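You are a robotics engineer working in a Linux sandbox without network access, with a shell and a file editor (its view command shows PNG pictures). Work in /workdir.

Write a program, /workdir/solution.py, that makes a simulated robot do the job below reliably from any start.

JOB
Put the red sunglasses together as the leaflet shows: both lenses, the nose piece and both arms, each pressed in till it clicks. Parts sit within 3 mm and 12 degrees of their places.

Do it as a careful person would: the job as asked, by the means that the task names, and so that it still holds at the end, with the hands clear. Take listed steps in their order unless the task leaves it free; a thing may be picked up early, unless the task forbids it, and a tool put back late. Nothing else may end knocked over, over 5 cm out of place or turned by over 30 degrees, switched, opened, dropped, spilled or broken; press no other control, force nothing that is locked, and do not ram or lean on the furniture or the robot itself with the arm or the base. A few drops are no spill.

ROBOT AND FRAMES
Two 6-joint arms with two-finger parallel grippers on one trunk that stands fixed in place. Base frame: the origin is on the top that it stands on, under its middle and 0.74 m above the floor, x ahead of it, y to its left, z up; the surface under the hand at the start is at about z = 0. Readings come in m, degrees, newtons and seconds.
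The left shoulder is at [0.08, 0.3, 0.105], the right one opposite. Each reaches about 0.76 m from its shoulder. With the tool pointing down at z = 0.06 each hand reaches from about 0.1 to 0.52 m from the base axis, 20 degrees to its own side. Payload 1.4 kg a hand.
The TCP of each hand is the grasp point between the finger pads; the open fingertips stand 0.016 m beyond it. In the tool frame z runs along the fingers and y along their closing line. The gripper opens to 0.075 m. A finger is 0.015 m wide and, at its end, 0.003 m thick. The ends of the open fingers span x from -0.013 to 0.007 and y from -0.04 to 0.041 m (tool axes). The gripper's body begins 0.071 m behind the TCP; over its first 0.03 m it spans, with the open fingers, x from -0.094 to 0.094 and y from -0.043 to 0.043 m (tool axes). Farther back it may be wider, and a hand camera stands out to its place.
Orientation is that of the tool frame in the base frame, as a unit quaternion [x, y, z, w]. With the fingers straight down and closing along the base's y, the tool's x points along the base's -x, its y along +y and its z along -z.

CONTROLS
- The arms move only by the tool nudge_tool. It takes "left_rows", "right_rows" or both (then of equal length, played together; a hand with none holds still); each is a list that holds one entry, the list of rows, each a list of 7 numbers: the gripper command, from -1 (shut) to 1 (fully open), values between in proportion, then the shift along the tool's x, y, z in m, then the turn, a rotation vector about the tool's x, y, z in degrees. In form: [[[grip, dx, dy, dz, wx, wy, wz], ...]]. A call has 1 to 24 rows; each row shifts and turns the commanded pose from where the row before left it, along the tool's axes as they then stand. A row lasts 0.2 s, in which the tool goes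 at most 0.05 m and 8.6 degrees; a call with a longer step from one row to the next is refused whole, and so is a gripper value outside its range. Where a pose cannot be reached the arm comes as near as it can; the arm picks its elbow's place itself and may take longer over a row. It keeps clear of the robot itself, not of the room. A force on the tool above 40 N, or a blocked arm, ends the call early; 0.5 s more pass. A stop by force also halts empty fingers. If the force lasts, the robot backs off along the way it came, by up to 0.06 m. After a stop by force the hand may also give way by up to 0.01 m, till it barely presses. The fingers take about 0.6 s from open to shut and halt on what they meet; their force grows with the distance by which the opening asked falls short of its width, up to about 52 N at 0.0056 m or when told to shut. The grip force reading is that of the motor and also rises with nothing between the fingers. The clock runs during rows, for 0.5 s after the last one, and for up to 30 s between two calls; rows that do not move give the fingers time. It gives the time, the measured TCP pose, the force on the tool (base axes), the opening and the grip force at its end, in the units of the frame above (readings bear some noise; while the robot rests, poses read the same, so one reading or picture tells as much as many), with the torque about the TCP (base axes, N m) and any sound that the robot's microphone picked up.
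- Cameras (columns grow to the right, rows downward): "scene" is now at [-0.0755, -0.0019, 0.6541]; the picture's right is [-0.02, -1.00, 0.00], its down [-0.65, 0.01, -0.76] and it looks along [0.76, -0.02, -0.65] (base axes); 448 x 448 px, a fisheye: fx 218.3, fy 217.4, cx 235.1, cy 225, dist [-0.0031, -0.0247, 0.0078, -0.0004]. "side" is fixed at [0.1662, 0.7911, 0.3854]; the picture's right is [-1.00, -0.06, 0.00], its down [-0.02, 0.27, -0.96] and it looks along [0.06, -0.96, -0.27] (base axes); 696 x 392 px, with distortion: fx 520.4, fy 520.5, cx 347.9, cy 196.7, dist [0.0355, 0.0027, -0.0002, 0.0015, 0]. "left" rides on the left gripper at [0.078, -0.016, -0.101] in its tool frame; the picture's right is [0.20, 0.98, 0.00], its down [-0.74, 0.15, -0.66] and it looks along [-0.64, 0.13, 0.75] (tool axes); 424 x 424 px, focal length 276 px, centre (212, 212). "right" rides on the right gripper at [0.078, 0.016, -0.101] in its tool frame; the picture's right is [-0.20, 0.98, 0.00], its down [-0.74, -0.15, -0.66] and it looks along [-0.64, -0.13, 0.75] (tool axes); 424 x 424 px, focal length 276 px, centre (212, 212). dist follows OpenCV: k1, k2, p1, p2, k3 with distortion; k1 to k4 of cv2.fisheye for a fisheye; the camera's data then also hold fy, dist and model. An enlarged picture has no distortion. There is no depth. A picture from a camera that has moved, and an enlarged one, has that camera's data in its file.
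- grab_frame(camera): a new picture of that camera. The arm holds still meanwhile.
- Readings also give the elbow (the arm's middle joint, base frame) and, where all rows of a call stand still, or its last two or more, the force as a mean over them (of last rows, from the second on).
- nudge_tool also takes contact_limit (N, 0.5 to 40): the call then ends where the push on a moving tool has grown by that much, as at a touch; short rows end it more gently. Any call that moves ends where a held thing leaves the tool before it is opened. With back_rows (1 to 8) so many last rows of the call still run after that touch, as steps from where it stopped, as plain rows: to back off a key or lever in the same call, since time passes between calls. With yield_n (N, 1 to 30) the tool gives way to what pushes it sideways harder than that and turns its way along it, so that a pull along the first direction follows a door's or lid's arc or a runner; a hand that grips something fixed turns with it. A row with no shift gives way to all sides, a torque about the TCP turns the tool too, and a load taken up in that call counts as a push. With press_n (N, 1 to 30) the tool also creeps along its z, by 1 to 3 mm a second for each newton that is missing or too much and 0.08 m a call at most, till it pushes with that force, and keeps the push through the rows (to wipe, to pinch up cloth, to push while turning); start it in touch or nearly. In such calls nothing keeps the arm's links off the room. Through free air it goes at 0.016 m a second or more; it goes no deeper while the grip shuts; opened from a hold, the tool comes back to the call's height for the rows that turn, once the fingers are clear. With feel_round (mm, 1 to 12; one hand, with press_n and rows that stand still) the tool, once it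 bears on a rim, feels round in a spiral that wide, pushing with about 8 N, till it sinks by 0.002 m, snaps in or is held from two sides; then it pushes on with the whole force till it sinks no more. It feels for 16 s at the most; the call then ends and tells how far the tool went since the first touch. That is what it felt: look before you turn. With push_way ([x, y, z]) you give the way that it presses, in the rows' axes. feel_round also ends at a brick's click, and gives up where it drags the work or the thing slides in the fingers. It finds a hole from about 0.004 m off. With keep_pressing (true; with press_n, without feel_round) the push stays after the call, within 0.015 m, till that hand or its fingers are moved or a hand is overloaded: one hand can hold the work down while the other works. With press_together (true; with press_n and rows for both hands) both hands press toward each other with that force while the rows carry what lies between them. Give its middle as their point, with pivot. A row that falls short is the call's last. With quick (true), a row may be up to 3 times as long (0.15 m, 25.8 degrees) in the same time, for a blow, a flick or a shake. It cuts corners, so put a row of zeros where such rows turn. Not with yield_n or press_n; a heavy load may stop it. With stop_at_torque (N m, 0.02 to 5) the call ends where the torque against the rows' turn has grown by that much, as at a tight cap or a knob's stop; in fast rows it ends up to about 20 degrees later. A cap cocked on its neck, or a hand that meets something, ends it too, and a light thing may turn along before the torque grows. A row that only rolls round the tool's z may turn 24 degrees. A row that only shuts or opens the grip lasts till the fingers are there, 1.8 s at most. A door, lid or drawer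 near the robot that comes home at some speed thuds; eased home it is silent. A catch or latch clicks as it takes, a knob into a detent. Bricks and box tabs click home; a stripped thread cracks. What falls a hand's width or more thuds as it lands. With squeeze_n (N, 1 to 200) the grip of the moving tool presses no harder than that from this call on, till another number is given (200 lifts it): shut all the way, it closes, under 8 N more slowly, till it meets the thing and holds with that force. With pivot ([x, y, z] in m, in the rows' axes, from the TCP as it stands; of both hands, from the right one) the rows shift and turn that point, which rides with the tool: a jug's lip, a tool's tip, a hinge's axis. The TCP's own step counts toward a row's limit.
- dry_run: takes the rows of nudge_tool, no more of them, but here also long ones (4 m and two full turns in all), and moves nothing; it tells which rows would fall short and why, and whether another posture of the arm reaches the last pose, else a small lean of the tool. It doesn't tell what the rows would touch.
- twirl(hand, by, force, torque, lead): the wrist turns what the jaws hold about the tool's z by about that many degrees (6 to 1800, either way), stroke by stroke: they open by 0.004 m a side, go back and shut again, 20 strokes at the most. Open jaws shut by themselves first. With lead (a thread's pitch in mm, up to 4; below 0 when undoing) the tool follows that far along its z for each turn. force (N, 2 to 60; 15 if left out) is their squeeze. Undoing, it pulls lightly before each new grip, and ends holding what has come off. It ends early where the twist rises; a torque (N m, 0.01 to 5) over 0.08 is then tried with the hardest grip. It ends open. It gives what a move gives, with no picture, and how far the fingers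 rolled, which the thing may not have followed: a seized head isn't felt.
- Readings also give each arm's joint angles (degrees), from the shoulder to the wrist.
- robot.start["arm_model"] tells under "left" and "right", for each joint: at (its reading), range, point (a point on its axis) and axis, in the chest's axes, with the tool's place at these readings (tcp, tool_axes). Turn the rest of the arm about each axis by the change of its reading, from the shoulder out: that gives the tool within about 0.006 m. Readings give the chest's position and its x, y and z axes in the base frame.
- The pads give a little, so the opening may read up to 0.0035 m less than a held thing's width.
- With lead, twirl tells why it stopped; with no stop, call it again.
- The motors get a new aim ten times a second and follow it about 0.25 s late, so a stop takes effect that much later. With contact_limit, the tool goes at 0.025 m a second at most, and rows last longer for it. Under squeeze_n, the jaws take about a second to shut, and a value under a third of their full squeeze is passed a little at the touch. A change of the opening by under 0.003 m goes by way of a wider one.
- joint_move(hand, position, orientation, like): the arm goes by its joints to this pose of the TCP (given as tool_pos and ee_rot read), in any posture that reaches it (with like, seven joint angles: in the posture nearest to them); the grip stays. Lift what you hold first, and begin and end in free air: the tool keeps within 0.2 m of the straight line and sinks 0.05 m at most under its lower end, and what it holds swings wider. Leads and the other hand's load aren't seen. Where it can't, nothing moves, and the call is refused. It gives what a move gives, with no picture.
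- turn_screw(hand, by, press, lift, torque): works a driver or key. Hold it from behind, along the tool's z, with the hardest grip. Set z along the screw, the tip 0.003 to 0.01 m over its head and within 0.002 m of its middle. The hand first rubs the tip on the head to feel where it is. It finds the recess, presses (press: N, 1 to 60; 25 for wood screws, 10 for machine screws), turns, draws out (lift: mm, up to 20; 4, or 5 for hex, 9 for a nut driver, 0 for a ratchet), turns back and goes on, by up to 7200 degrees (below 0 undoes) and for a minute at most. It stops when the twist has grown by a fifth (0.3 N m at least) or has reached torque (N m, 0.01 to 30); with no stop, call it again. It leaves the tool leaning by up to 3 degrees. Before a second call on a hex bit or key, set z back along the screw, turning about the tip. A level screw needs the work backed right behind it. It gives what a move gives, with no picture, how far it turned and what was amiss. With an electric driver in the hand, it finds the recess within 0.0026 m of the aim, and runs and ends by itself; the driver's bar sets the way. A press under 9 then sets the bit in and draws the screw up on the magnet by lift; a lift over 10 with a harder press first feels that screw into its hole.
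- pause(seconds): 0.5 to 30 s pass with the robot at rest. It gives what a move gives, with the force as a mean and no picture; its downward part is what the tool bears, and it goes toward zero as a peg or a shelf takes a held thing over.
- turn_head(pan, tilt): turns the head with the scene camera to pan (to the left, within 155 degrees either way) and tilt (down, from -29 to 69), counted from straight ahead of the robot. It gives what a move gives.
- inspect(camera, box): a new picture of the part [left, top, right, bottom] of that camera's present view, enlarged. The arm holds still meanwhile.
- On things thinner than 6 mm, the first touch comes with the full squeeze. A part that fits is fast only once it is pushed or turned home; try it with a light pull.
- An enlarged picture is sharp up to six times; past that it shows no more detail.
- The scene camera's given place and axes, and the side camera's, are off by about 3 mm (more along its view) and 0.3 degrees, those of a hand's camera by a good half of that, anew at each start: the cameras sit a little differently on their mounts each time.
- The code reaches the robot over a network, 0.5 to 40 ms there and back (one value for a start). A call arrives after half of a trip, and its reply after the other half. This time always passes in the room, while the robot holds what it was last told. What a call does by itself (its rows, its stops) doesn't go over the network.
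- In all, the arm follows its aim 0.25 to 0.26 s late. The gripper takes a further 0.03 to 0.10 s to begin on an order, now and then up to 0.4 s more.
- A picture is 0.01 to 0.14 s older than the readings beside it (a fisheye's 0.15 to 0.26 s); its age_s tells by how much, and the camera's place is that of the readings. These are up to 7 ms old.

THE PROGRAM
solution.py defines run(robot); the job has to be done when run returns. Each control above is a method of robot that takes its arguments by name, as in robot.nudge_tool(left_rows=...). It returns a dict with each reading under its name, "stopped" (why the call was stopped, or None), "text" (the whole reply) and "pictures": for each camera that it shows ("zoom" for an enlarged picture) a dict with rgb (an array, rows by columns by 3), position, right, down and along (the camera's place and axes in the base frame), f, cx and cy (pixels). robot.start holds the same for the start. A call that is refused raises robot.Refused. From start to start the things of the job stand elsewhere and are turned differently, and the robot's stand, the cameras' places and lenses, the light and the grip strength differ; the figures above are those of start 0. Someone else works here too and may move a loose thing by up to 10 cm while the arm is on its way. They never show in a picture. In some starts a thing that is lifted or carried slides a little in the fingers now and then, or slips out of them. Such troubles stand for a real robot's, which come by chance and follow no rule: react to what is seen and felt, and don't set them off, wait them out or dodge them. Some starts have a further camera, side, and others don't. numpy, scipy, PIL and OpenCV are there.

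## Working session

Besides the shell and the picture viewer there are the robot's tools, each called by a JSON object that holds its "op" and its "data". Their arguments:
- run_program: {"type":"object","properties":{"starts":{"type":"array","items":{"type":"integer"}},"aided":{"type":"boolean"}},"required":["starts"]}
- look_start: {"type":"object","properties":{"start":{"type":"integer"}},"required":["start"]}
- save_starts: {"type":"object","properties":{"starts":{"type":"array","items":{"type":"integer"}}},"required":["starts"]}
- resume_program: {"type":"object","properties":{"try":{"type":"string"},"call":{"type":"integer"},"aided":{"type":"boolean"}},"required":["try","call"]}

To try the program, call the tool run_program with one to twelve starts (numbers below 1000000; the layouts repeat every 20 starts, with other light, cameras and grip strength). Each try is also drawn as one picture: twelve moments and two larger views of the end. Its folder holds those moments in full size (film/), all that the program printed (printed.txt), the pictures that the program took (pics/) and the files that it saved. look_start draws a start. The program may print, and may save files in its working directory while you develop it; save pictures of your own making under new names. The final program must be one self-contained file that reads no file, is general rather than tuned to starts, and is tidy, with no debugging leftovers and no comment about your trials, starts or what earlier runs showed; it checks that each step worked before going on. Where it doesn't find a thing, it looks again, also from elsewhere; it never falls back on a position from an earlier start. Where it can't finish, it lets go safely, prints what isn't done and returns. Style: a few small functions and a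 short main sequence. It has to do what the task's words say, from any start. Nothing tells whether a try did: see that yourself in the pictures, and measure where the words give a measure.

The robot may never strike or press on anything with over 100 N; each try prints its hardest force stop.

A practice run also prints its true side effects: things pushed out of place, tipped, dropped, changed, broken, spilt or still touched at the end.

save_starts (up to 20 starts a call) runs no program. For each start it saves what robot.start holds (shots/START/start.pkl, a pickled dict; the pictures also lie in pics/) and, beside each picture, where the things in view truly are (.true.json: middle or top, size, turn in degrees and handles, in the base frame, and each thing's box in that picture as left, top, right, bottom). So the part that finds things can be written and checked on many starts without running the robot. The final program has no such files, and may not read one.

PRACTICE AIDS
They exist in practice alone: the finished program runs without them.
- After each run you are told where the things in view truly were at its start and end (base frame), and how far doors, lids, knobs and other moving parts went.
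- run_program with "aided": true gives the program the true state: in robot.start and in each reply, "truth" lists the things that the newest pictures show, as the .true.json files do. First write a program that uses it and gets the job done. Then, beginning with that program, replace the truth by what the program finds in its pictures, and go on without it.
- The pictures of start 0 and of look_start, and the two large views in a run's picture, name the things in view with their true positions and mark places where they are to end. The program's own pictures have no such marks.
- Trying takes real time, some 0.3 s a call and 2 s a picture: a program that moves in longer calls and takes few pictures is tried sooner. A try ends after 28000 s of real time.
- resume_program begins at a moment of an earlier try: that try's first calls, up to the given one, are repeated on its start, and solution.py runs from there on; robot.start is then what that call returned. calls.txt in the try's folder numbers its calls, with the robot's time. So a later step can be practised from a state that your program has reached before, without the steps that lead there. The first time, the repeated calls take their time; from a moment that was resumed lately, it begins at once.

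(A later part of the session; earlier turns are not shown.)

```bash
cd /workdir; ls; ls src tools runs | head -100; wc -l src/*.py
```

```text
__pycache__
core.py
dbg.py
dev.py
exp.py
models.py
pics
runs
shots
solution.py
src
src_old
start0
tools
view
vis.py
runs:
002_start0
003_start0
004_start0
005_start0
006_start0
007_start0
008_start0
009_start15
010_start15
011_start15
012_start15
013_start15
014_start15
015_start15
016_start15
017_start0
017_start1
017_start10
017_start11
017_start2
017_start3
017_start4
017_start5
017_start6
017_start7
017_start8
017_start9
018_start12
018_start13
018_start14
018_start15
018_start16
018_start17
018_start18
018_start19
019_start15
019_start5
020_start15
020_start5
021_start0
021_start10
021_start15
021_start5
022_start10
022_start13
022_start15
022_start5

src:
a_head.py
b_shapes.py
c_sight.py
d_kin.py
e_hand.py
f_route.py
g_things.py
h_survey.py
i_bench.py
j_plan.py
k_work.py

tools:
build.sh
ed.py
fake.py
fitframe.py
fitshape.py
mont.py
plantest.py
shapefit.py
surveytest.py
t.py
truths.py
viewtest.py
   74 src/a_head.py
   74 src/b_shapes.py
  205 src/c_sight.py
   28 src/d_kin.py
  189 src/e_hand.py
   56 src/f_route.py
   80 src/g_things.py
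   68 src/h_survey.py
  111 src/i_bench.py
   87 src/j_plan.py
  251 src/k_work.py
 1223 total
```

```bash
cd /workdir; cat src/a_head.py src/b_shapes.py src/c_sight.py src/d_kin.py
```

```text
"""Assemble the sunglasses: both lenses, the nose piece, then both arms.

Poses are 4 x 4 matrices in the base frame, in metres. Parts are located by fitting their outlines to
pictures; a hand's reading is corrected by what its own camera shows.
"""
import itertools
from collections import namedtuple

import cv2
import numpy as np
from numpy.linalg import inv, norm
from scipy.ndimage import map_coordinates
from scipy.sparse.csgraph import dijkstra
from scipy.spatial import ConvexHull
from scipy.spatial.transform import Rotation

MM = 0.001
BOARD_TOP = 8 * MM


class Trouble(Exception):
    """A step did not come out as intended."""


# ---------------------------------------------------------------- poses

def pose(position=(0, 0, 0), rotation=np.eye(3)):
    m = np.eye(4)
    m[:3, :3], m[:3, 3] = rotation, position
    return m


def shift(x=0.0, y=0.0, z=0.0):
    """A translation, given in millimetres."""
    return pose(np.array([x, y, z]) * MM)


def turn(axes, *degrees):
    return pose(rotation=Rotation.from_euler(axes, degrees if degrees[1:] else degrees[0], degrees=True).as_matrix())


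def twist(step):
    return pose(step[:3], Rotation.from_rotvec(step[3:]).as_matrix())


def offset(a, b):
    """The shift and rotation vector that lead from pose a to pose b, in the axes of a."""
    m = inv(a) @ b
    return np.r_[m[:3, 3], Rotation.from_matrix(m[:3, :3]).as_rotvec()]


def apart(a, b):
    """Distance in millimetres and angle in degrees between two poses."""
    step = offset(a, b)
    return norm(step[:3]) / MM, np.degrees(norm(step[3:]))


def between(a, b, mm, degrees):
    """Evenly spaced poses from a (left out) to b."""
    distance, angle = apart(a, b)
    count = int(max(distance / mm, angle / degrees)) + 1
    step = offset(a, b)
    return [a @ twist(step * (i + 1) / count) for i in range(count)]


def place(m, points):
    return points @ m[:3, :3].T + m[:3, 3]


def heading(m):
    return np.degrees(np.arctan2(m[1, 0], m[0, 0]))


DOWN = turn('y', 180)


# ---------------------------------------------------------------- shapes (given in millimetres)

def oval(a, b, power=2, count=24):
    angle = np.arange(count) * 2 * np.pi / count
    c, s = np.cos(angle), np.sin(angle)
    return np.c_[a * c, b * s] / (abs(c) ** power + abs(s) ** power)[:, None] ** (1 / power)


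def oblong(x0, x1, y0, y1, radius=0.4):
    angle = np.radians([0, 45, 90])
    corner = np.c_[abs(x1 - x0) / 2 + radius * (np.cos(angle) - 1), abs(y1 - y0) / 2 + radius * (np.sin(angle) - 1)]
    return np.r_[corner, (corner * [-1, 1])[::-1], -corner, (corner * [1, -1])[::-1]] + [(x0 + x1) / 2, (y0 + y1) / 2]


def solid(sections, at=np.eye(4)):
    """A closed surface through the (outline, height) sections, as a grid of points."""
    grid = np.array([np.c_[outline, np.full(len(outline), z)] for outline, z in sections]) * MM
    caps = np.broadcast_to(grid.mean(1, keepdims=True), grid.shape)
    return place(at, np.r_[caps[:1], grid, caps[-1:]])


def corners(shape):
    return np.concatenate([grid.reshape(-1, 3) for grid in shape])


def moved(shape, m):
    return [place(m, grid) for grid in shape]


def frame_shape():
    """Lying on its front, the brow toward +x; the rims count as filled."""
    rim = [(0.85, 0), (0, 0.85), (0, 5), (0.85, 5.85)]
    socket = [(oblong(-7.5 + d, 7.5 - d, -5.15 + d, 5.15 - d, 1.9), z) for d, z in ((0, 0), (0, 14.5), (0.5, 15))]
    shape = [solid([(oblong(2.65, 13.15, -9, 9), z) for z in (0, 5.85)]),
             solid([(oval(r, r, count=12), z) for r, z in ((2.1, 5), (2.1, 11.5), (1.4, 12.5))], shift(8))]
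    for side in (-1, 1):
        shape.append(solid([(oval(24 - d, 30 - d, 3, 48), z) for d, z in rim], shift(y=34.4 * side)))
        shape.append(solid(socket, shift(7.9, 68.3 * side)))
    return shape


def nose_shape():
    """Standing on its hole, the wings toward -x."""
    head = solid([(oval(r, r), z) for r, z in ((5.35, 0), (6.17, 0.7), (6.17, 13.15), (5.35, 14))])
    wing = [(oblong(-20.1 + d, -d, -1.8 + d, 1.8 - d), z) for d, z in ((0.3, 0.4), (0, 0.8), (0, 12.5), (0.3, 12.9))]
    return [head] + [solid(wing, shift(-1, 4.65 * side) @ turn('z', -6.7 * side)) for side in (-1, 1)]


def finger_shape(width, whole=False):
    """Both fingers in the tool frame, at this opening in millimetres."""
    sections = [(-32.4, 6.5, 0.8, 7.85, -14), (-20.1, 6.2, 0, 5.45, 0), (-8, 7, 0, 2.2, 14.8), (-7, 5.8, 0, 1.9, 16)]
    sections = [(-90, 8, 1, 24, -60), (-65, 8, 1, 22, -45)] * whole + sections
    half = width / 2 + 0.6
    return [solid([(oblong(x0, x1, side * (half + y0), side * (half + y1)), z) for x0, x1, y0, y1, z in sections])
            for side in (-1, 1)]


def lens_shape():
    return [solid([(oval(19.5, 25.5, 3, 48), z) for z in (3.2, 3.6)])]


def temple_shape(foot=0, top=136):
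    """An arm standing on its tenon, the tip bent toward -x: the stretch between two heights."""
    sections = np.array([(0, 0, 3.5, 1.4), (0.5, 0, 3.87, 1.8), (10.1, 0, 3.87, 1.8), (10.11, 0, 6.4, 2.5), (10.5, 0, 6.67, 2.83),
                         (46, 0, 5.16, 2.85), (85, 0, 3.9, 2.85), (107, -3.5, 4, 2.85), (136, -17.7, 3.5, 2.85)])
    heights = np.unique(np.clip(sections[:, 0], foot, top))
    middle, wide, thick = (np.interp(heights, sections[:, 0], column) for column in sections.T[1:])
    return [solid([(oblong(x - a, x + a, -b, b, 0.5), z) for z, x, a, b in zip(heights, middle, wide, thick)])]


def block_shape():
    return [solid([(oblong(-20, 20, -14, 14, 2.5), z) for z in (0, 30)])]


# ---------------------------------------------------------------- fitting shapes to pictures

def warmth(rgb):
    return (rgb[..., 0] - rgb[..., 1]) / (rgb[..., 0] + rgb[..., 1] + 10)


def redness(rgb):
    return np.clip(warmth(rgb), -0.15, 0.4) / 0.35


def woodiness(rgb):
    return np.clip(warmth(rgb), -0.15, 0.1) / 0.2


def brownness(rgb):
    return -np.minimum(abs(warmth(rgb) - 0.06), 0.2) / 0.13


def blueness(rgb):
    return np.clip((rgb[..., 2] + 3) / (rgb[..., :2].max(-1) + 3) - 0.75, -0.05, 0.3) / 0.2


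def shade(rgb):
    return np.log(np.percentile(rgb[..., 1], 70) / (rgb[..., 1] + 1))


def greyness(rgb):
    """Bluer than the board and the table, or colourless and in shade."""
    colourless = np.clip((0.11 - abs(warmth(rgb))) / 0.06, 0, 1)
    return np.minimum(blueness(rgb) + colourless * np.clip(2 * shade(rgb) - 1.1, 0, 1), 1.3)


def red_or_black(rgb):
    return np.maximum(redness(rgb), np.clip(2 * shade(rgb) - 1.7, -1, 1.1))


def darkness(rgb):
    return -rgb[..., 1] / 60


def is_green(rgb, by):
    return rgb[..., 1] > by * rgb[..., ::2].max(-1)


def colour_gain(picture, fallback):
    """Channel gains that undo the colour cast, judged by the green board if enough of it shows."""
    rgb = picture['rgb'][::3, ::3].astype(np.float32)
    board = rgb[is_green(rgb, 1.08)]
    return fallback if board.size < 0.15 * rgb.size else [0.75, 1, 0.73] / np.median(board / board[:, 1:2], axis=0)


def camera_pose(picture):
    axes = Rotation.from_matrix(np.c_[picture['right'], picture['down'], picture['along']])
    return pose(picture['position'], axes.as_matrix())


class View:
    """A picture and the pose that it was taken from."""

    def __init__(self, picture, camera=None, gain=1):
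        self.picture, self.gain = picture, gain
        self.rgb = cv2.GaussianBlur((picture['rgb'] * gain).astype(np.float32), (0, 0), 0.8)
        self.camera = camera_pose(picture) if camera is None else camera
        self.f, self.centre = picture['f'], np.array([picture['cx'], picture['cy']]) - 0.5
        self.size = np.array(self.rgb.shape[1::-1])
        self.hidden = np.zeros(self.rgb.shape[:2], bool)

    def crop(self, point, radius):
        """The part of the view within so many millimetres of a point."""
        half = radius * self.scale(pose(point))
        (u0, v0), (u1, v1) = np.clip(self.pixels(point) + [[-half], [half]], [[0, 0], [8, 8]], self.size - [[8], [0]]).astype(int)
        picture = dict(self.picture, rgb=self.picture['rgb'][v0:v1, u0:u1], cx=self.picture['cx'] - u0, cy=self.picture['cy'] - v0)
        part = View(picture, self.camera, self.gain)
        part.hidden = self.hidden[v0:v1, u0:u1]
        return part

    def pixels(self, points):
        local = (points - self.camera[:3, 3]) @ self.camera[:3, :3]
        flat = local[..., :2] / np.maximum(local[..., 2:], MM)
        if self.picture.get('model') == 'fisheye':
            radius = norm(flat, axis=-1, keepdims=True) + 1e-9
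            angle = np.arctan(radius)
            flat = flat / radius * angle * np.polyval([*self.picture['dist'][::-1], 1], angle ** 2)
        return flat * self.f + self.centre

    def on_level(self, pixels, z):
        """The points at height z that an undistorted picture shows at these pixels."""
        rays = np.insert((pixels - self.centre) / self.f, 2, 1, axis=-1) @ self.camera[:3, :3].T
        return self.camera[:3, 3] + rays * (z - self.camera[2, 3]) / rays[..., 2:]

    def depth(self, points):
        return (points - self.camera[:3, 3]) @ self.camera[:3, 2]

    def scale(self, m):
        """Pixels per millimetre at this pose."""
        return self.f * MM / max(self.depth(m[:3, 3]), 20 * MM)

    def draw(self, shape, m):
        """The shape's mask, and the pairs of model points where its surface turns out of sight."""
        mask, folds = np.zeros(self.hidden.shape, np.uint8), []
        for grid in shape:
            here = self.pixels(place(m, grid))
            beside = np.roll(here, -1, 1)
            a, b = beside[1:] - here[:-1], here[1:] - beside[:-1]
            front = a[..., 0] * b[..., 1] < a[..., 1] * b[..., 0]
            quads = np.stack([here[:-1], beside[:-1], beside[1:], here[1:]], 2)[front]
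            for quad in np.round(np.clip(quads, -1e4, 1e4) * 16).astype(np.int32):
                cv2.fillConvexPoly(mask, quad, 1, shift=4)
            for axis, ends in enumerate((np.roll(grid, -1, 1)[:-1], grid[1:])):
                fold = front != np.roll(front, 1, axis)
                folds.append(np.stack([grid[:-1][fold], ends[fold]], 1))
        return mask, np.concatenate(folds)

    def hide(self, shape, m, margin=0.7):
        """Ignore what this shape covers, with a margin in millimetres."""
        if self.depth(place(m, corners(shape))).min() > 10 * MM:
            size = 2 * int(margin * self.scale(m) + 1.5) + 1
            self.hidden |= cv2.dilate(self.draw(shape, m)[0], np.ones((size, size))) > 0

    def hide_hull(self, points):
        mask, points = np.zeros(self.hidden.shape, np.uint8), points[self.depth(points) > 10 * MM]
        if len(points) > 2:
            self.hidden |= cv2.fillConvexPoly(mask, cv2.convexHull(np.clip(self.pixels(points), -1e4, 1e4).astype(np.int32)), 1) > 0

    def outline(self, shape, m, spacing=2.5):
        """Model points on the visible outline, and its outward normals in the picture."""
        mask, folds = self.draw(shape, m)
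        along = np.diff(self.pixels(place(m, folds)), axis=1)[:, 0]
        length = np.minimum(norm(along, axis=1), 2000)
        total = np.cumsum(length)
        marks = np.arange(spacing / 2, length.sum(), spacing)
        k = np.searchsorted(total, marks)
        points = folds[k, 1] + (folds[k, 0] - folds[k, 1]) * ((total[k] - marks) / length[k])[:, None]
        normals = along[k, ::-1] * [1, -1] / norm(along[k], axis=1, keepdims=True)
        at = self.pixels(place(m, points))
        ahead, behind = (sample(mask, at + d * normals, 0) for d in (1.8, -1.8))
        normals[ahead > 0] *= -1
        keep = (ahead != behind) & (at > 3).all(1) & (at < self.size - 4).all(1) & ~sample(self.hidden, at, 0)
        return points[keep], normals[keep]


def sample(image, pixels, order=1):
    return map_coordinates(image, [pixels[..., 1], pixels[..., 0]], order=order, mode='nearest')


def find_edges(view, colour, at, normals, reach):
    """How far along each normal the colour ends, in pixels, and whether it clearly does."""
    steps = np.arange(-reach - 2, reach + 2.01, 0.5)
    profile = sample(colour, at[:, None] + steps[:, None] * normals[:, None])
    fall, steps = profile[:, :-6] - profile[:, 6:], steps[3:-3]
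    peaks = (fall[:, 1:-1] >= fall[:, :-2]) & (fall[:, 1:-1] > fall[:, 2:])
    k = np.argmax(peaks * np.minimum(fall[:, 1:-1], 0.8) * np.exp(-(steps[1:-1] / reach) ** 2), 1)
    rows = np.arange(len(at))
    a, b, c = (fall[rows, k + i] for i in range(3))
    distance = steps[k + 1] + np.clip(0.25 * (a - c) / np.minimum(a - 2 * b + c, -1e-6), -0.5, 0.5)
    return distance, peaks[rows, k] & (b > 0.2) & ~sample(view.hidden, at + distance[:, None] * normals, 0)


def fit(shape, tint, guess, views, doubt, reaches=(3, 2, 1.2, 0.7, 0.4, 0.4), start=None):
    """Refine a pose by the outline. doubt: how far the guess may be off along and about its axes (mm, degrees).

    Returns the pose and the share of the outline that the pictures bear out."""
    m, colours = guess if start is None else start, [tint(view.rgb) for view in views]
    stiffness = 1 / (np.array(doubt) * ([MM] * 3 + [np.pi / 180] * 3)) ** 2
    for reach in reaches:
        matches = []
        for view, colour in zip(views, colours):
            points, normals = view.outline(shape, m)
            at, pixels = view.pixels(place(m, points)), max(2.5, reach * view.scale(m))
            distance, found = find_edges(view, colour, at, normals, pixels)
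            matches.append((view, points, normals, at + distance[:, None] * normals, found, pixels))
        for _ in range(3):
            lhs, rhs, agree = np.diag(stiffness), -stiffness * offset(guess, m), []
            for view, points, normals, edges, found, pixels in matches:
                gaps = [((view.pixels(place(m @ twist(step), points)) - edges) * normals).sum(1)
                        for step in np.eye(7, 6, -1) * 1e-5]
                slope = (np.array(gaps[1:]) - gaps[0]) / 1e-5
                weight = found / (1 + (gaps[0] / (pixels / 4)) ** 2) / pixels ** 2
                lhs, rhs = lhs + slope * weight @ slope.T, rhs - slope * weight @ gaps[0]
                agree.append(found & (abs(gaps[0]) < 0.5 * pixels))
            m = m @ twist(np.linalg.solve(lhs, rhs))
    agree = np.concatenate(agree)
    return m, agree.sum() / max(len(agree), 40)


def slide(shape, tint, guesses, view, reach):
    """Move each guess across the view, by up to reach millimetres, to where its outline best meets the colour's edges.

    Returns the poses, the most convincing first."""
    scale = view.scale(guesses[0])
    blur, span = max(1.0, 0.6 * scale), int(reach * scale) + 1
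    slopes = np.stack(np.gradient(cv2.GaussianBlur(tint(view.rgb), (0, 0), blur))[::-1], -1) * ~view.hidden[..., None] * blur
    slopes = np.pad(slopes / np.hypot(norm(slopes, axis=-1, keepdims=True), 0.15), ((span,), (span,), (0,)))
    steps = np.moveaxis(np.mgrid[-span:span + 1, -span:span + 1][::-1], 0, -1)
    results = []
    for guess in guesses:
        points, normals = view.outline(shape, guess, 4)
        votes = -0.02 * (len(points) + 1) * (norm(steps, axis=-1) / span) ** 2
        for (u, v), normal in zip(np.round(view.pixels(place(guess, points))).astype(int), normals.astype(np.float32)):
            votes -= slopes[v:v + 2 * span + 1, u:u + 2 * span + 1] @ normal
        step = steps.reshape(-1, 2)[votes.argmax()] / scale * MM
        results.append((votes.max() / (len(points) + 10), pose(view.camera[:3, :2] @ step) @ guess))
    return [m for _, m in sorted(results, key=lambda result: -result[0])]


# ---------------------------------------------------------------- the robot's build

WRIST = shift(43.3, 0, 166.7)
UPPER_ARM, FOREARM, ELBOW_BEND, WRIST_LINK = 264.0, 252.2, 13.76, 73.8
LOWEST, HIGHEST = np.array([-140, -80, 8, -85, -80, -115]), np.array([140, 112, 165, 86, 80, 115])


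def links(side, q):
    """Poses of the shoulder, the elbow, the wrist and the tool at these joint angles."""
    shoulder = shift(60, 300 * side, 105) @ turn('z', q[0]) @ shift(20)
    elbow = shoulder @ turn('y', q[1]) @ shift(z=UPPER_ARM)
    wrist = elbow @ turn('y', q[2] - ELBOW_BEND) @ shift(z=FOREARM) @ turn('y', q[3] + ELBOW_BEND) @ shift(z=WRIST_LINK)
    return shoulder, elbow, wrist, wrist @ turn('XZ', -q[4], -q[5]) @ WRIST


def joints(side, tool):
    """The joint angles that put the tool at this pose."""
    x, y, z = (tool @ inv(WRIST))[:3, 3] / MM - [60, 300 * side, 105]
    swing = np.degrees(np.arctan2(y, x))
    pitch, lean, roll = Rotation.from_matrix((turn('z', -swing) @ tool @ DOWN)[:3, :3]).as_euler('YXZ', degrees=True)
    out = np.hypot(x, y) - 20 + WRIST_LINK * np.sin(np.radians(pitch))
    up = z + WRIST_LINK * np.cos(np.radians(pitch))
    bend = np.arccos(np.clip((out ** 2 + up ** 2 - UPPER_ARM ** 2 - FOREARM ** 2) / (2 * UPPER_ARM * FOREARM), -1, 1))
    lift = np.degrees(np.arctan2(out, up) - np.arctan2(FOREARM * np.sin(bend), UPPER_ARM + FOREARM * np.cos(bend)))
    bend = np.degrees(bend) + ELBOW_BEND * (bend > 0)
    return np.array([swing, lift, bend, 180 + pitch - lift - bend, lean, roll])
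```

```bash
cd /workdir; cat src/e_hand.py src/f_route.py src/g_things.py src/h_survey.py
```

```text
def hull(points):
    """A convex body: its corner points and its bounding planes."""
    body, axes = ConvexHull(points), np.r_[np.eye(3), -np.eye(3)]
    box = np.c_[axes, -(points @ axes.T).max(0)]
    return points[body.vertices], np.unique(np.round(np.r_[body.equations, box], 4), axis=0)


def brick(x0, x1, y0, y1, z0, z1):
    return np.array(list(itertools.product((x0, x1), (y0, y1), (z0, z1)))) * MM


def hand_bodies(side, width):
    """Convex bodies round the fingers, the rail, the motor and the camera, in the tool frame."""
    bodies, half = [], width / 2
    for s in (-1, 1):
        levels = [brick(x0, 8, s * half, s * (half + thick), z, z)
                  for x0, thick, z in ((-8, 3, 16), (-33, 9, -14), (-66, 23, -45), (-92, 25, -52), (-92, 25, -75))]
        bodies += [np.concatenate(levels[i:i + 2]) for i in range(4)]
    motor = corners([solid([(oval(31, 31, count=12), z) for z in (-190, -80)], shift(-43))])
    camera = brick(68, 102, -17 * side - 17, -17 * side + 17, -126, -88)
    stalk = brick(-20, 80, -17 * side - 7, 7 * side, -125, -106)
    return bodies + [brick(-94, 10, -44, 44, -105, -58), motor, camera, stalk]


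def covered(points, spacing=10):
    """Points all over the convex body round these, about so many millimetres apart."""
    weights = np.array([(a, b, 16 - a - b) for a in range(17) for b in range(17 - a)]) / 16
    return thinned((weights @ points[ConvexHull(points).simplices]).reshape(-1, 3), spacing)


def thinned(points, spacing):
    return points[np.unique(np.round(points / MM / spacing), axis=0, return_index=True)[1]]


def rod(a, b, radius, step=8):
    """Balls (x, y, z, radius) along a line; radius and step in millimetres."""
    count = int(norm(np.subtract(b, a)) / MM / step) + 2
    return np.c_[np.linspace(a, b, count), np.full(count, radius * MM)]


def balls_on(points, m, radius=1.0):
    return np.c_[place(m, points), np.full(len(points), radius * MM)]


class Room:
    """What a hand must keep clear of: balls round the things, and the surface underneath."""

    def __init__(self, side, width, balls, floor, load=None):
        self.side, self.balls, self.floor = side, balls, floor
        bodies = [hull(points) for points in hand_bodies(side, width) + ([] if load is None else [load])]
        self.points = np.concatenate([points for points, _ in bodies])
        self.planes = np.concatenate([planes for _, planes in bodies])
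        self.firsts = np.cumsum([0] + [len(planes) for _, planes in bodies[:-1]])

    def gap(self, tool):
        """The distance from the hand to the nearest thing, in millimetres."""
        near = self.balls[norm(self.balls[:, :3] - tool[:3, 3], axis=1) < 0.25]
        depths = place(inv(tool), near[:, :3]) @ self.planes[:, :3].T + self.planes[:, 3]
        gaps = np.maximum.reduceat(depths, self.firsts, axis=1) - near[:, 3:]
        return gaps.min(initial=0.1) / MM

    def height(self, tool):
        points = place(tool, self.points)
        return (points[:, 2] - self.floor(points)).min() / MM

    def free(self, tool):
        return min(self.gap(tool), self.height(tool))


class Hand:
    """One arm. Its true pose is the reading corrected by joint offsets, which its camera keeps up to date."""

    def __init__(self, robot, name):
        self.robot, self.name, self.side = robot, name, 1 if name == 'left' else -1
        self.reply, self.grip, self.offsets, self.heard = robot.start, 1.0, np.zeros(6), ''
        self.picture, self.gain, self.load, self.hold = robot.start['pictures'][name], 1, None, None
        self.home = joints(self.side, self.reading)
        self.mount = inv(self.reading) @ camera_pose(self.picture)

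    @property
    def reading(self):
        rotation = Rotation.from_quat(self.reply[self.name + '_ee_rot']).as_matrix()
        return pose(self.reply[self.name + '_tool_pos'], rotation)

    @property
    def pose(self):
        return links(self.side, joints(self.side, self.reading) + self.offsets)[3]

    @property
    def width(self):
        return self.reply[self.name + '_width'] / MM

    @property
    def camera(self):
        return self.pose @ self.mount

    def correct(self, error):
        """Take it that the hand truly is where this transform would move it."""
        self.offsets = joints(self.side, error @ self.pose) - joints(self.side, self.reading)

    def reaches(self, tool, spare=0.0):
        q = joints(self.side, tool) - self.offsets
        if (q < LOWEST + spare).any() or (q > HIGHEST - spare).any():
            return False
        shoulder, elbow, _, _ = links(self.side, q)
        own_arm = np.r_[rod(shoulder[:3, 3], elbow[:3, 3], 0, 20), rod(shoulder[:3, 3] * [0.75, 1, 0], shoulder[:3, 3], 0, 20)]
        ends = place(tool, np.array([[85, -17 * self.side, -107], [0, 0, 0], [-70, 0, -70], [-10, 0, -70]]) * MM)
        return (norm(own_arm[:, None, :3] - ends, axis=2) > np.array([62, 60, 85, 85]) * MM).all()

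    def rows(self, path):
        """The rows that lead from the present reading through these true poses."""
        aims = [self.reading] + [links(self.side, joints(self.side, tool) - self.offsets)[3] for tool in path]
        steps = [offset(a, b) for a, b in zip(aims, aims[1:])]
        return [[self.grip, *step[:3].tolist(), *np.degrees(step[3:]).tolist()] for step in steps]

    def play(self, rows, **options):
        for i in range(0, len(rows), 24):
            self.reply = self.robot.nudge_tool(**{self.name + '_rows': [rows[i:i + 24]]}, **options)
            self.heard += ' '.join(line for line in self.reply['text'].splitlines() if line.startswith('heard'))
            if self.reply['stopped']:
                return False
        return True

    def move(self, goal, mm=20, **options):
        """Go straight to a pose, by this many millimetres a row."""
        return self.play(self.rows(between(self.pose, goal, mm, 7)), **options)

    def settle(self, goal, mm=20, within=0.6):
        for _ in range(4):
            if not self.move(goal, mm):
                raise Trouble(f'the {self.name} hand was stopped')
            distance, angle = apart(self.pose, goal)
            if distance < within and angle < 1:
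                return
        if distance > 4:
            raise Trouble(f'the {self.name} hand fell short')

    def jaws(self, width, **options):
        """Open or shut to a width in millimetres."""
        self.grip = float(np.clip(width / 37.5 - 1, -1, 1))
        self.play([[self.grip, 0, 0, 0, 0, 0, 0]] * 3, **options)

    def press(self, force):
        """Creep straight down till the push reaches this force."""
        self.play([[self.grip, 0, 0, 0, 0, 0, 0]] * 8, press_n=force, push_way=(-self.pose[2, :3]).tolist())

    def look(self, points, margin=5):
        """A picture from this hand's camera, enlarged round the points."""
        picture = enlarge(self.robot, self.name, View(self.picture, self.camera), points, margin)
        self.gain = colour_gain(picture, self.gain)
        return picture

    def limbs(self):
        """Rows of balls along the upper arm, the forearm and the wrist."""
        shoulder, elbow, wrist, _ = (m[:3, 3] for m in links(self.side, joints(self.side, self.pose)))
        bend = wrist - WRIST_LINK * MM * self.pose[:3, 2]
        return [rod(shoulder * [0.75, 1, 0], shoulder, 55, 20), rod(shoulder, elbow, 45, 20), rod(elbow, bend, 45, 20), rod(bend, wrist, 60, 20)]

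    def balls(self):
        skin = np.concatenate([covered(points) for points in hand_bodies(self.side, self.width)])
        return np.concatenate([balls_on(skin, self.pose, 6), *self.limbs()])

    def mask_in(self, view, own=False, arm=False):
        view.hide(finger_shape(self.width, whole=True), self.pose)
        bodies = hand_bodies(self.side, self.width)
        for points in [bodies[3], *bodies[7:9 if own else None]]:
            view.hide_hull(place(self.pose, points))
        for balls in self.limbs() if arm else []:
            view.hide_hull(np.concatenate([ball[:3] + np.r_[np.eye(3), -np.eye(3)] * ball[3] for ball in balls]))

    def find_mount(self):
        """The camera sits a little off its nominal place: measure that by the open fingertips."""
        fingers = finger_shape(self.width)
        view = View(self.look(place(self.pose, corners(fingers))), self.camera)
        seen, _ = fit(fingers, darkness, self.pose, [view], (5, 5, 5, 0.01, 0.01, 0.01), (4, 3, 2, 1, 0.7, 0.7))
        self.mount = inv(seen) @ view.camera


def enlarge(robot, name, view, points, margin):
    """An enlarged picture of what lies round the points in a camera's whole view; margin in millimetres."""
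    at = view.pixels(points)
    low, high = np.clip([at.min(0), at.max(0)], 0, view.size)
    distance = norm(points.mean(0) - view.camera[:3, 3])
    half = np.clip((high - low).max() / 2 + margin * MM / distance * view.f, view.size.max() / 12, view.size.min() / 2)
    middle = np.clip((low + high) / 2, half, view.size - half)
    box = [int(round(value)) for value in (*(middle - half), *(middle + half))]
    return robot.inspect(camera=name, box=box)['pictures']['zoom']


def plan_route(hand, goal, room, margin):
    """Poses to pass through on straight lines that stay in reach and clear of everything."""
    start = hand.pose
    ends = [(end, room.gap(end), room.height(end)) for end in (start, goal)]

    def allowed(tool):
        away = [0.3 * apart(end, tool)[0] - 1.5 for end, _, _ in ends]
        gap = min(margin, *(end[1] + more for end, more in zip(ends, away)))
        height = min(margin, *(end[2] + more for end, more in zip(ends, away)))
        return room.gap(tool) > gap and room.height(tool) > height and (hand.reaches(tool) or away[0] < 3)

    def is_open(a, b):
        return all(allowed(tool) for tool in between(a, b, 9, 4)[::-1])

    if is_open(start, goal):
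        return [goal]
    nodes, known, chance = [start, goal], {}, np.random.default_rng(0)
    first, last = joints(hand.side, start), joints(hand.side, goal)
    nodes += [tool for tool in (shift(z=up) @ end for end in (start, goal) for up in (30, 60)) if allowed(tool)]
    for spread in (0.7, 1.0, 1.5, 2.0):
        for _ in range(120):
            q = first + (last - first) * chance.uniform(-0.1, 1.1) + spread * chance.normal(0, [12, 14, 14, 16, 4, 25])
            tool = links(hand.side, q)[3]
            if tool[2, 3] < 0.28 and tool[0, 3] < 0.47 and hand.reaches(tool, 2) and allowed(tool):
                nodes.append(tool)
        marks = np.array([place(tool, np.eye(4, 3) * 0.1).ravel() for tool in nodes])
        cost = norm(marks[:, None] - marks, axis=2) + 0.05
        for _ in range(150):
            for edge in (edge for edge, fine in known.items() if not fine):
                cost[edge] = 0
            before = dijkstra(cost, indices=0, return_predecessors=True)[1]
            path = [1]
            while before[path[0]] >= 0:
                path.insert(0, before[path[0]])
            if path[0] != 0:
                break
            for edge in zip(path, path[1:]):
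                if edge not in known:
                    known[edge] = is_open(nodes[edge[0]], nodes[edge[1]])
                if not known[edge]:
                    break
            else:
                return [nodes[i] for i in path[1:]]
    raise Trouble(f'no clear way for the {hand.name} hand')


def follow(hand, route):
    for tool in route:
        hand.settle(tool, 25, within=4)


def travel(hand, goal, room):
    if max(apart(hand.pose, goal)) > 4:
        follow(hand, plan_route(hand, goal, room, 14))


# ---------------------------------------------------------------- the things of the job

def filled(shape, spacing=4):
    """Points all over a shape's surface, about so many millimetres apart."""
    points = []
    for grid in shape:
        count = int(norm(np.diff(grid, axis=0), axis=2).max() / MM / spacing * 2) + 2
        rings = np.linspace(grid[:-1], grid[1:], count).reshape(-1, *grid.shape[1:])
        count = int(norm(grid - np.roll(grid, 1, 1), axis=2).max() / MM / spacing * 2) + 2
        points.append(np.linspace(rings, np.roll(rings, 1, 1), count).reshape(-1, 3))
    return thinned(np.concatenate(points), spacing)


class Kind:
    """How a sort of thing looks, and in which attitudes it can lie on a level surface."""

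    def __init__(self, name, shape, tint, attitudes=(np.eye(4),), yaws=range(0, 360, 15)):
        self.name, self.shape, self.tint, self.yaws = name, shape, tint, yaws
        self.points = filled(shape)
        self.middle = (self.points.min(0) + self.points.max(0)) / 2
        self.radius = norm(self.points - self.middle, axis=1).max() / MM
        self.rests = [pose(-place(m, self.middle) * [1, 1, 0] - place(m, self.points).min(0) * [0, 0, 1]) @ m for m in attitudes]


class Thing:
    """A thing at a pose. lean: by how many degrees its tilt is in doubt; block: the block that it stands in."""

    def __init__(self, kind, at, lean=1.0, block=None):
        self.kind, self.pose, self.lean, self.block = kind, at, lean, block
        self.shape = temple_shape(BLOCK_DEPTH) if block else kind.shape

    @property
    def middle(self):
        return place(self.pose, self.kind.middle)

    @property
    def points(self):
        return place(self.pose, self.kind.points)

    @property
    def balls(self):
        return balls_on(self.kind.points, self.pose)


FRAME = Kind('frame', frame_shape(), redness)
BLOCK = Kind('block', block_shape(), woodiness, yaws=range(0, 180, 15))
STAND = Kind('stand', [solid([(oval(15, 15), z) for z in (-14, -1)])], darkness)
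LENS = Kind('lens', lens_shape(), brownness, yaws=range(0, 180, 15))
NOSE = Kind('nose piece', nose_shape(), greyness, [np.eye(4), turn('x', 180), turn('y', -90)] + [turn('zx', a * 6.7, a * 90) for a in (1, -1)])
TEMPLE = Kind('arm', temple_shape(), red_or_black, [turn('x', 90), turn('x', -90)], range(0, 360, 6))
STAND_HEIGHT, BLOCK_FLOOR, BLOCK_DEPTH = 14, 4, 26

# Heights over the seat in millimetres. entry: where a part meets the frame; clear: where it shows against the board.
Seat = namedtuple('Seat', 'name kind pose entry clear')
SEATS = [Seat('left lens', LENS, shift(0, 34.4, 1.5), 4.4, 30), Seat('right lens', LENS, shift(0, -34.4, 1.5), 4.4, 30),
         Seat('nose piece', NOSE, shift(8, 0, 5.85), 6.65, 42),
         Seat('left arm', TEMPLE, shift(7.9, 68.3, 4.9), 10.1, 26), Seat('right arm', TEMPLE, shift(7.9, -68.3, 4.9), 10.1, 26)]


class Grip:
    """A way to hold a part: the tool's pose in the part's frame, the widths held and opened to, the squeeze and a price."""

    def __init__(self, tips, width, opening, squeeze, price=0.0, tilt=0):
        raised = shift(z=-7.5 * abs(np.sin(np.radians(tilt))))
        self.pose = tips @ DOWN @ raised @ turn('y', tilt) @ shift(z=-16)
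        self.width, self.opening, self.squeeze, self.price = width, opening, squeeze, price + abs(tilt) / 3


def nose_grips():
    """Across the head or from end to end; low or high, upright or tilted, with the jaws wide or narrow."""
    return [Grip(shift(x, 0, height) @ turn('z', yaw + half_turn), width, width + play, 30, price + (19 - play) / 3 + height / 2, tilt)
            for x, yaw, width, price, heights, tilts in ((0, 0, 13.2, 0, (4, 7), (0, 15, -15, 28, -28)), (-7.5, 90, 26, 6, (3,), (0, 12, -12)))
            for half_turn, height, play, tilt in itertools.product((0, 180), heights, (19, 10), tilts)]


GRIPS = {LENS: [Grip(shift(z=0.3) @ turn('z', yaw), 38.2, 54, 20) for yaw in (90, -90)],
         NOSE: nose_grips(),
         TEMPLE: [Grip(shift(-3, 0, 69) @ turn('z', yaw), 4.6, 60, 40, yaw / 20, tilt) for yaw in (0, 180) for tilt in (0, -10, -20)]}


# ---------------------------------------------------------------- finding things

def overview(robot):
    """The work area as one large view from the head, pieced together from enlarged pictures."""
    whole = View(robot.grab_frame(camera='scene')['pictures']['scene'])
    camera = pose(whole.camera[:3, 3]) @ turn('xzy', 180, -90, -30)
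    picture = dict(rgb=np.zeros((720, 1300, 3), np.uint8), f=1000, cx=650, cy=360)
    ground = View(picture, camera).on_level(np.moveaxis(np.mgrid[:720, :1300][::-1], 0, -1), 0)
    best = np.zeros((720, 1300))
    for x, y in itertools.product((140, 370), (260, 0, -260)):
        tile = View(enlarge(robot, 'scene', whole, place(shift(x, y), brick(-130, 130, -145, 145, 0, 0)), 0))
        at = tile.pixels(ground).astype(np.float32)
        inside = np.minimum(at, tile.size - 1 - at).min(2)
        picture['rgb'][inside > best] = cv2.remap(tile.picture['rgb'], at, None, cv2.INTER_LINEAR)[inside > best]
        best = np.maximum(best, inside)
    view = View(picture, camera, colour_gain(picture, 1))
    view.hidden = best < 2
    return view


def find_board(view):
    """The board's pose, with x away from the robot, and half its length and width."""
    outlines, _ = cv2.findContours((is_green(view.rgb, 1.2) & ~view.hidden).astype(np.uint8), cv2.RETR_EXTERNAL, cv2.CHAIN_APPROX_NONE)
    if not outlines:
        raise Trouble('the board is not to be seen')
    edge = view.on_level(max(outlines, key=cv2.contourArea)[:, 0], BOARD_TOP)
    middle, _, angle = cv2.minAreaRect((edge[:, :2] / MM).astype(np.float32))
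    board = shift(*middle, BOARD_TOP / MM) @ turn('z', (angle + 45) % 90 - 45)
    return board, abs(place(inv(board), edge)[:, :2]).max(0)


def blobs(view, kind, level):
    """The middles of the patches of about this kind's size that stand out by its colour."""
    size = int(2.4 * min(kind.radius, 35) * view.scale(pose(view.on_level(view.size / 2, level))))
    colour = (blueness if kind is NOSE else kind.tint)(view.rgb).astype(np.float32)
    patches = (cv2.morphologyEx(colour, cv2.MORPH_TOPHAT, np.ones((size, size))) > 0.6) & ~view.hidden
    _, _, sizes, middles = cv2.connectedComponentsWithStats(cv2.morphologyEx(patches.astype(np.uint8), cv2.MORPH_OPEN, np.ones((3, 3))))
    spots = view.on_level(middles[1:], level)
    return [spot for spot, area in zip(spots, sizes[1:, cv2.CC_STAT_AREA])
            if view.depth(spot) > 0 and 0.06 < area / (kind.radius * view.scale(pose(spot))) ** 2 < 4]


def recognise(view, kind, spot, level, lean=0.5):
    """The pose in which a thing of this kind, lying on this level near the spot, best explains the view, and how well."""
    view, best = view.crop(spot, 2 * kind.radius + 10), (None, 0)
    for rest in kind.rests:
        shape, height = moved(kind.shape, rest), place(rest, kind.middle)[2]

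        def grounded(m):
            return pose(view.on_level(view.pixels(m[:3, 3] + [0, 0, height]), level + height) - [0, 0, height], m[:3, :3])

        guesses = [grounded(pose(spot - [0, 0, height]) @ turn('z', yaw)) for yaw in kind.yaws]
        for guess in slide(shape, kind.tint, guesses, view, 0.6 * kind.radius)[:3]:
            m, quality = fit(shape, kind.tint, grounded(guess), [view], (5, 5, 0.2, lean, lean, 10), (3, 2, 1.5, 1.5))
            if quality - 0.08 * (rest is not kind.rests[0]) > best[1]:
                best = m @ rest, quality - 0.08 * (rest is not kind.rests[0])
    return best


def standing_arm(view, block):
    """The arm that stands in this block, if there is one."""
    shape, foot = temple_shape(BLOCK_DEPTH), block.pose @ shift(z=BLOCK_FLOOR)
    view = view.crop(place(foot, TEMPLE.middle), 90)
    fits = [fit(shape, TEMPLE.tint, foot @ turn('z', yaw), [view], (1, 1, 0.2, 2, 2, 1), (6, 4, 2.5, 2.5)) for yaw in (0, 180)]
    m, quality = max(fits, key=lambda result: result[1])
    return Thing(TEMPLE, m, block=block) if quality > 0.45 else None
```

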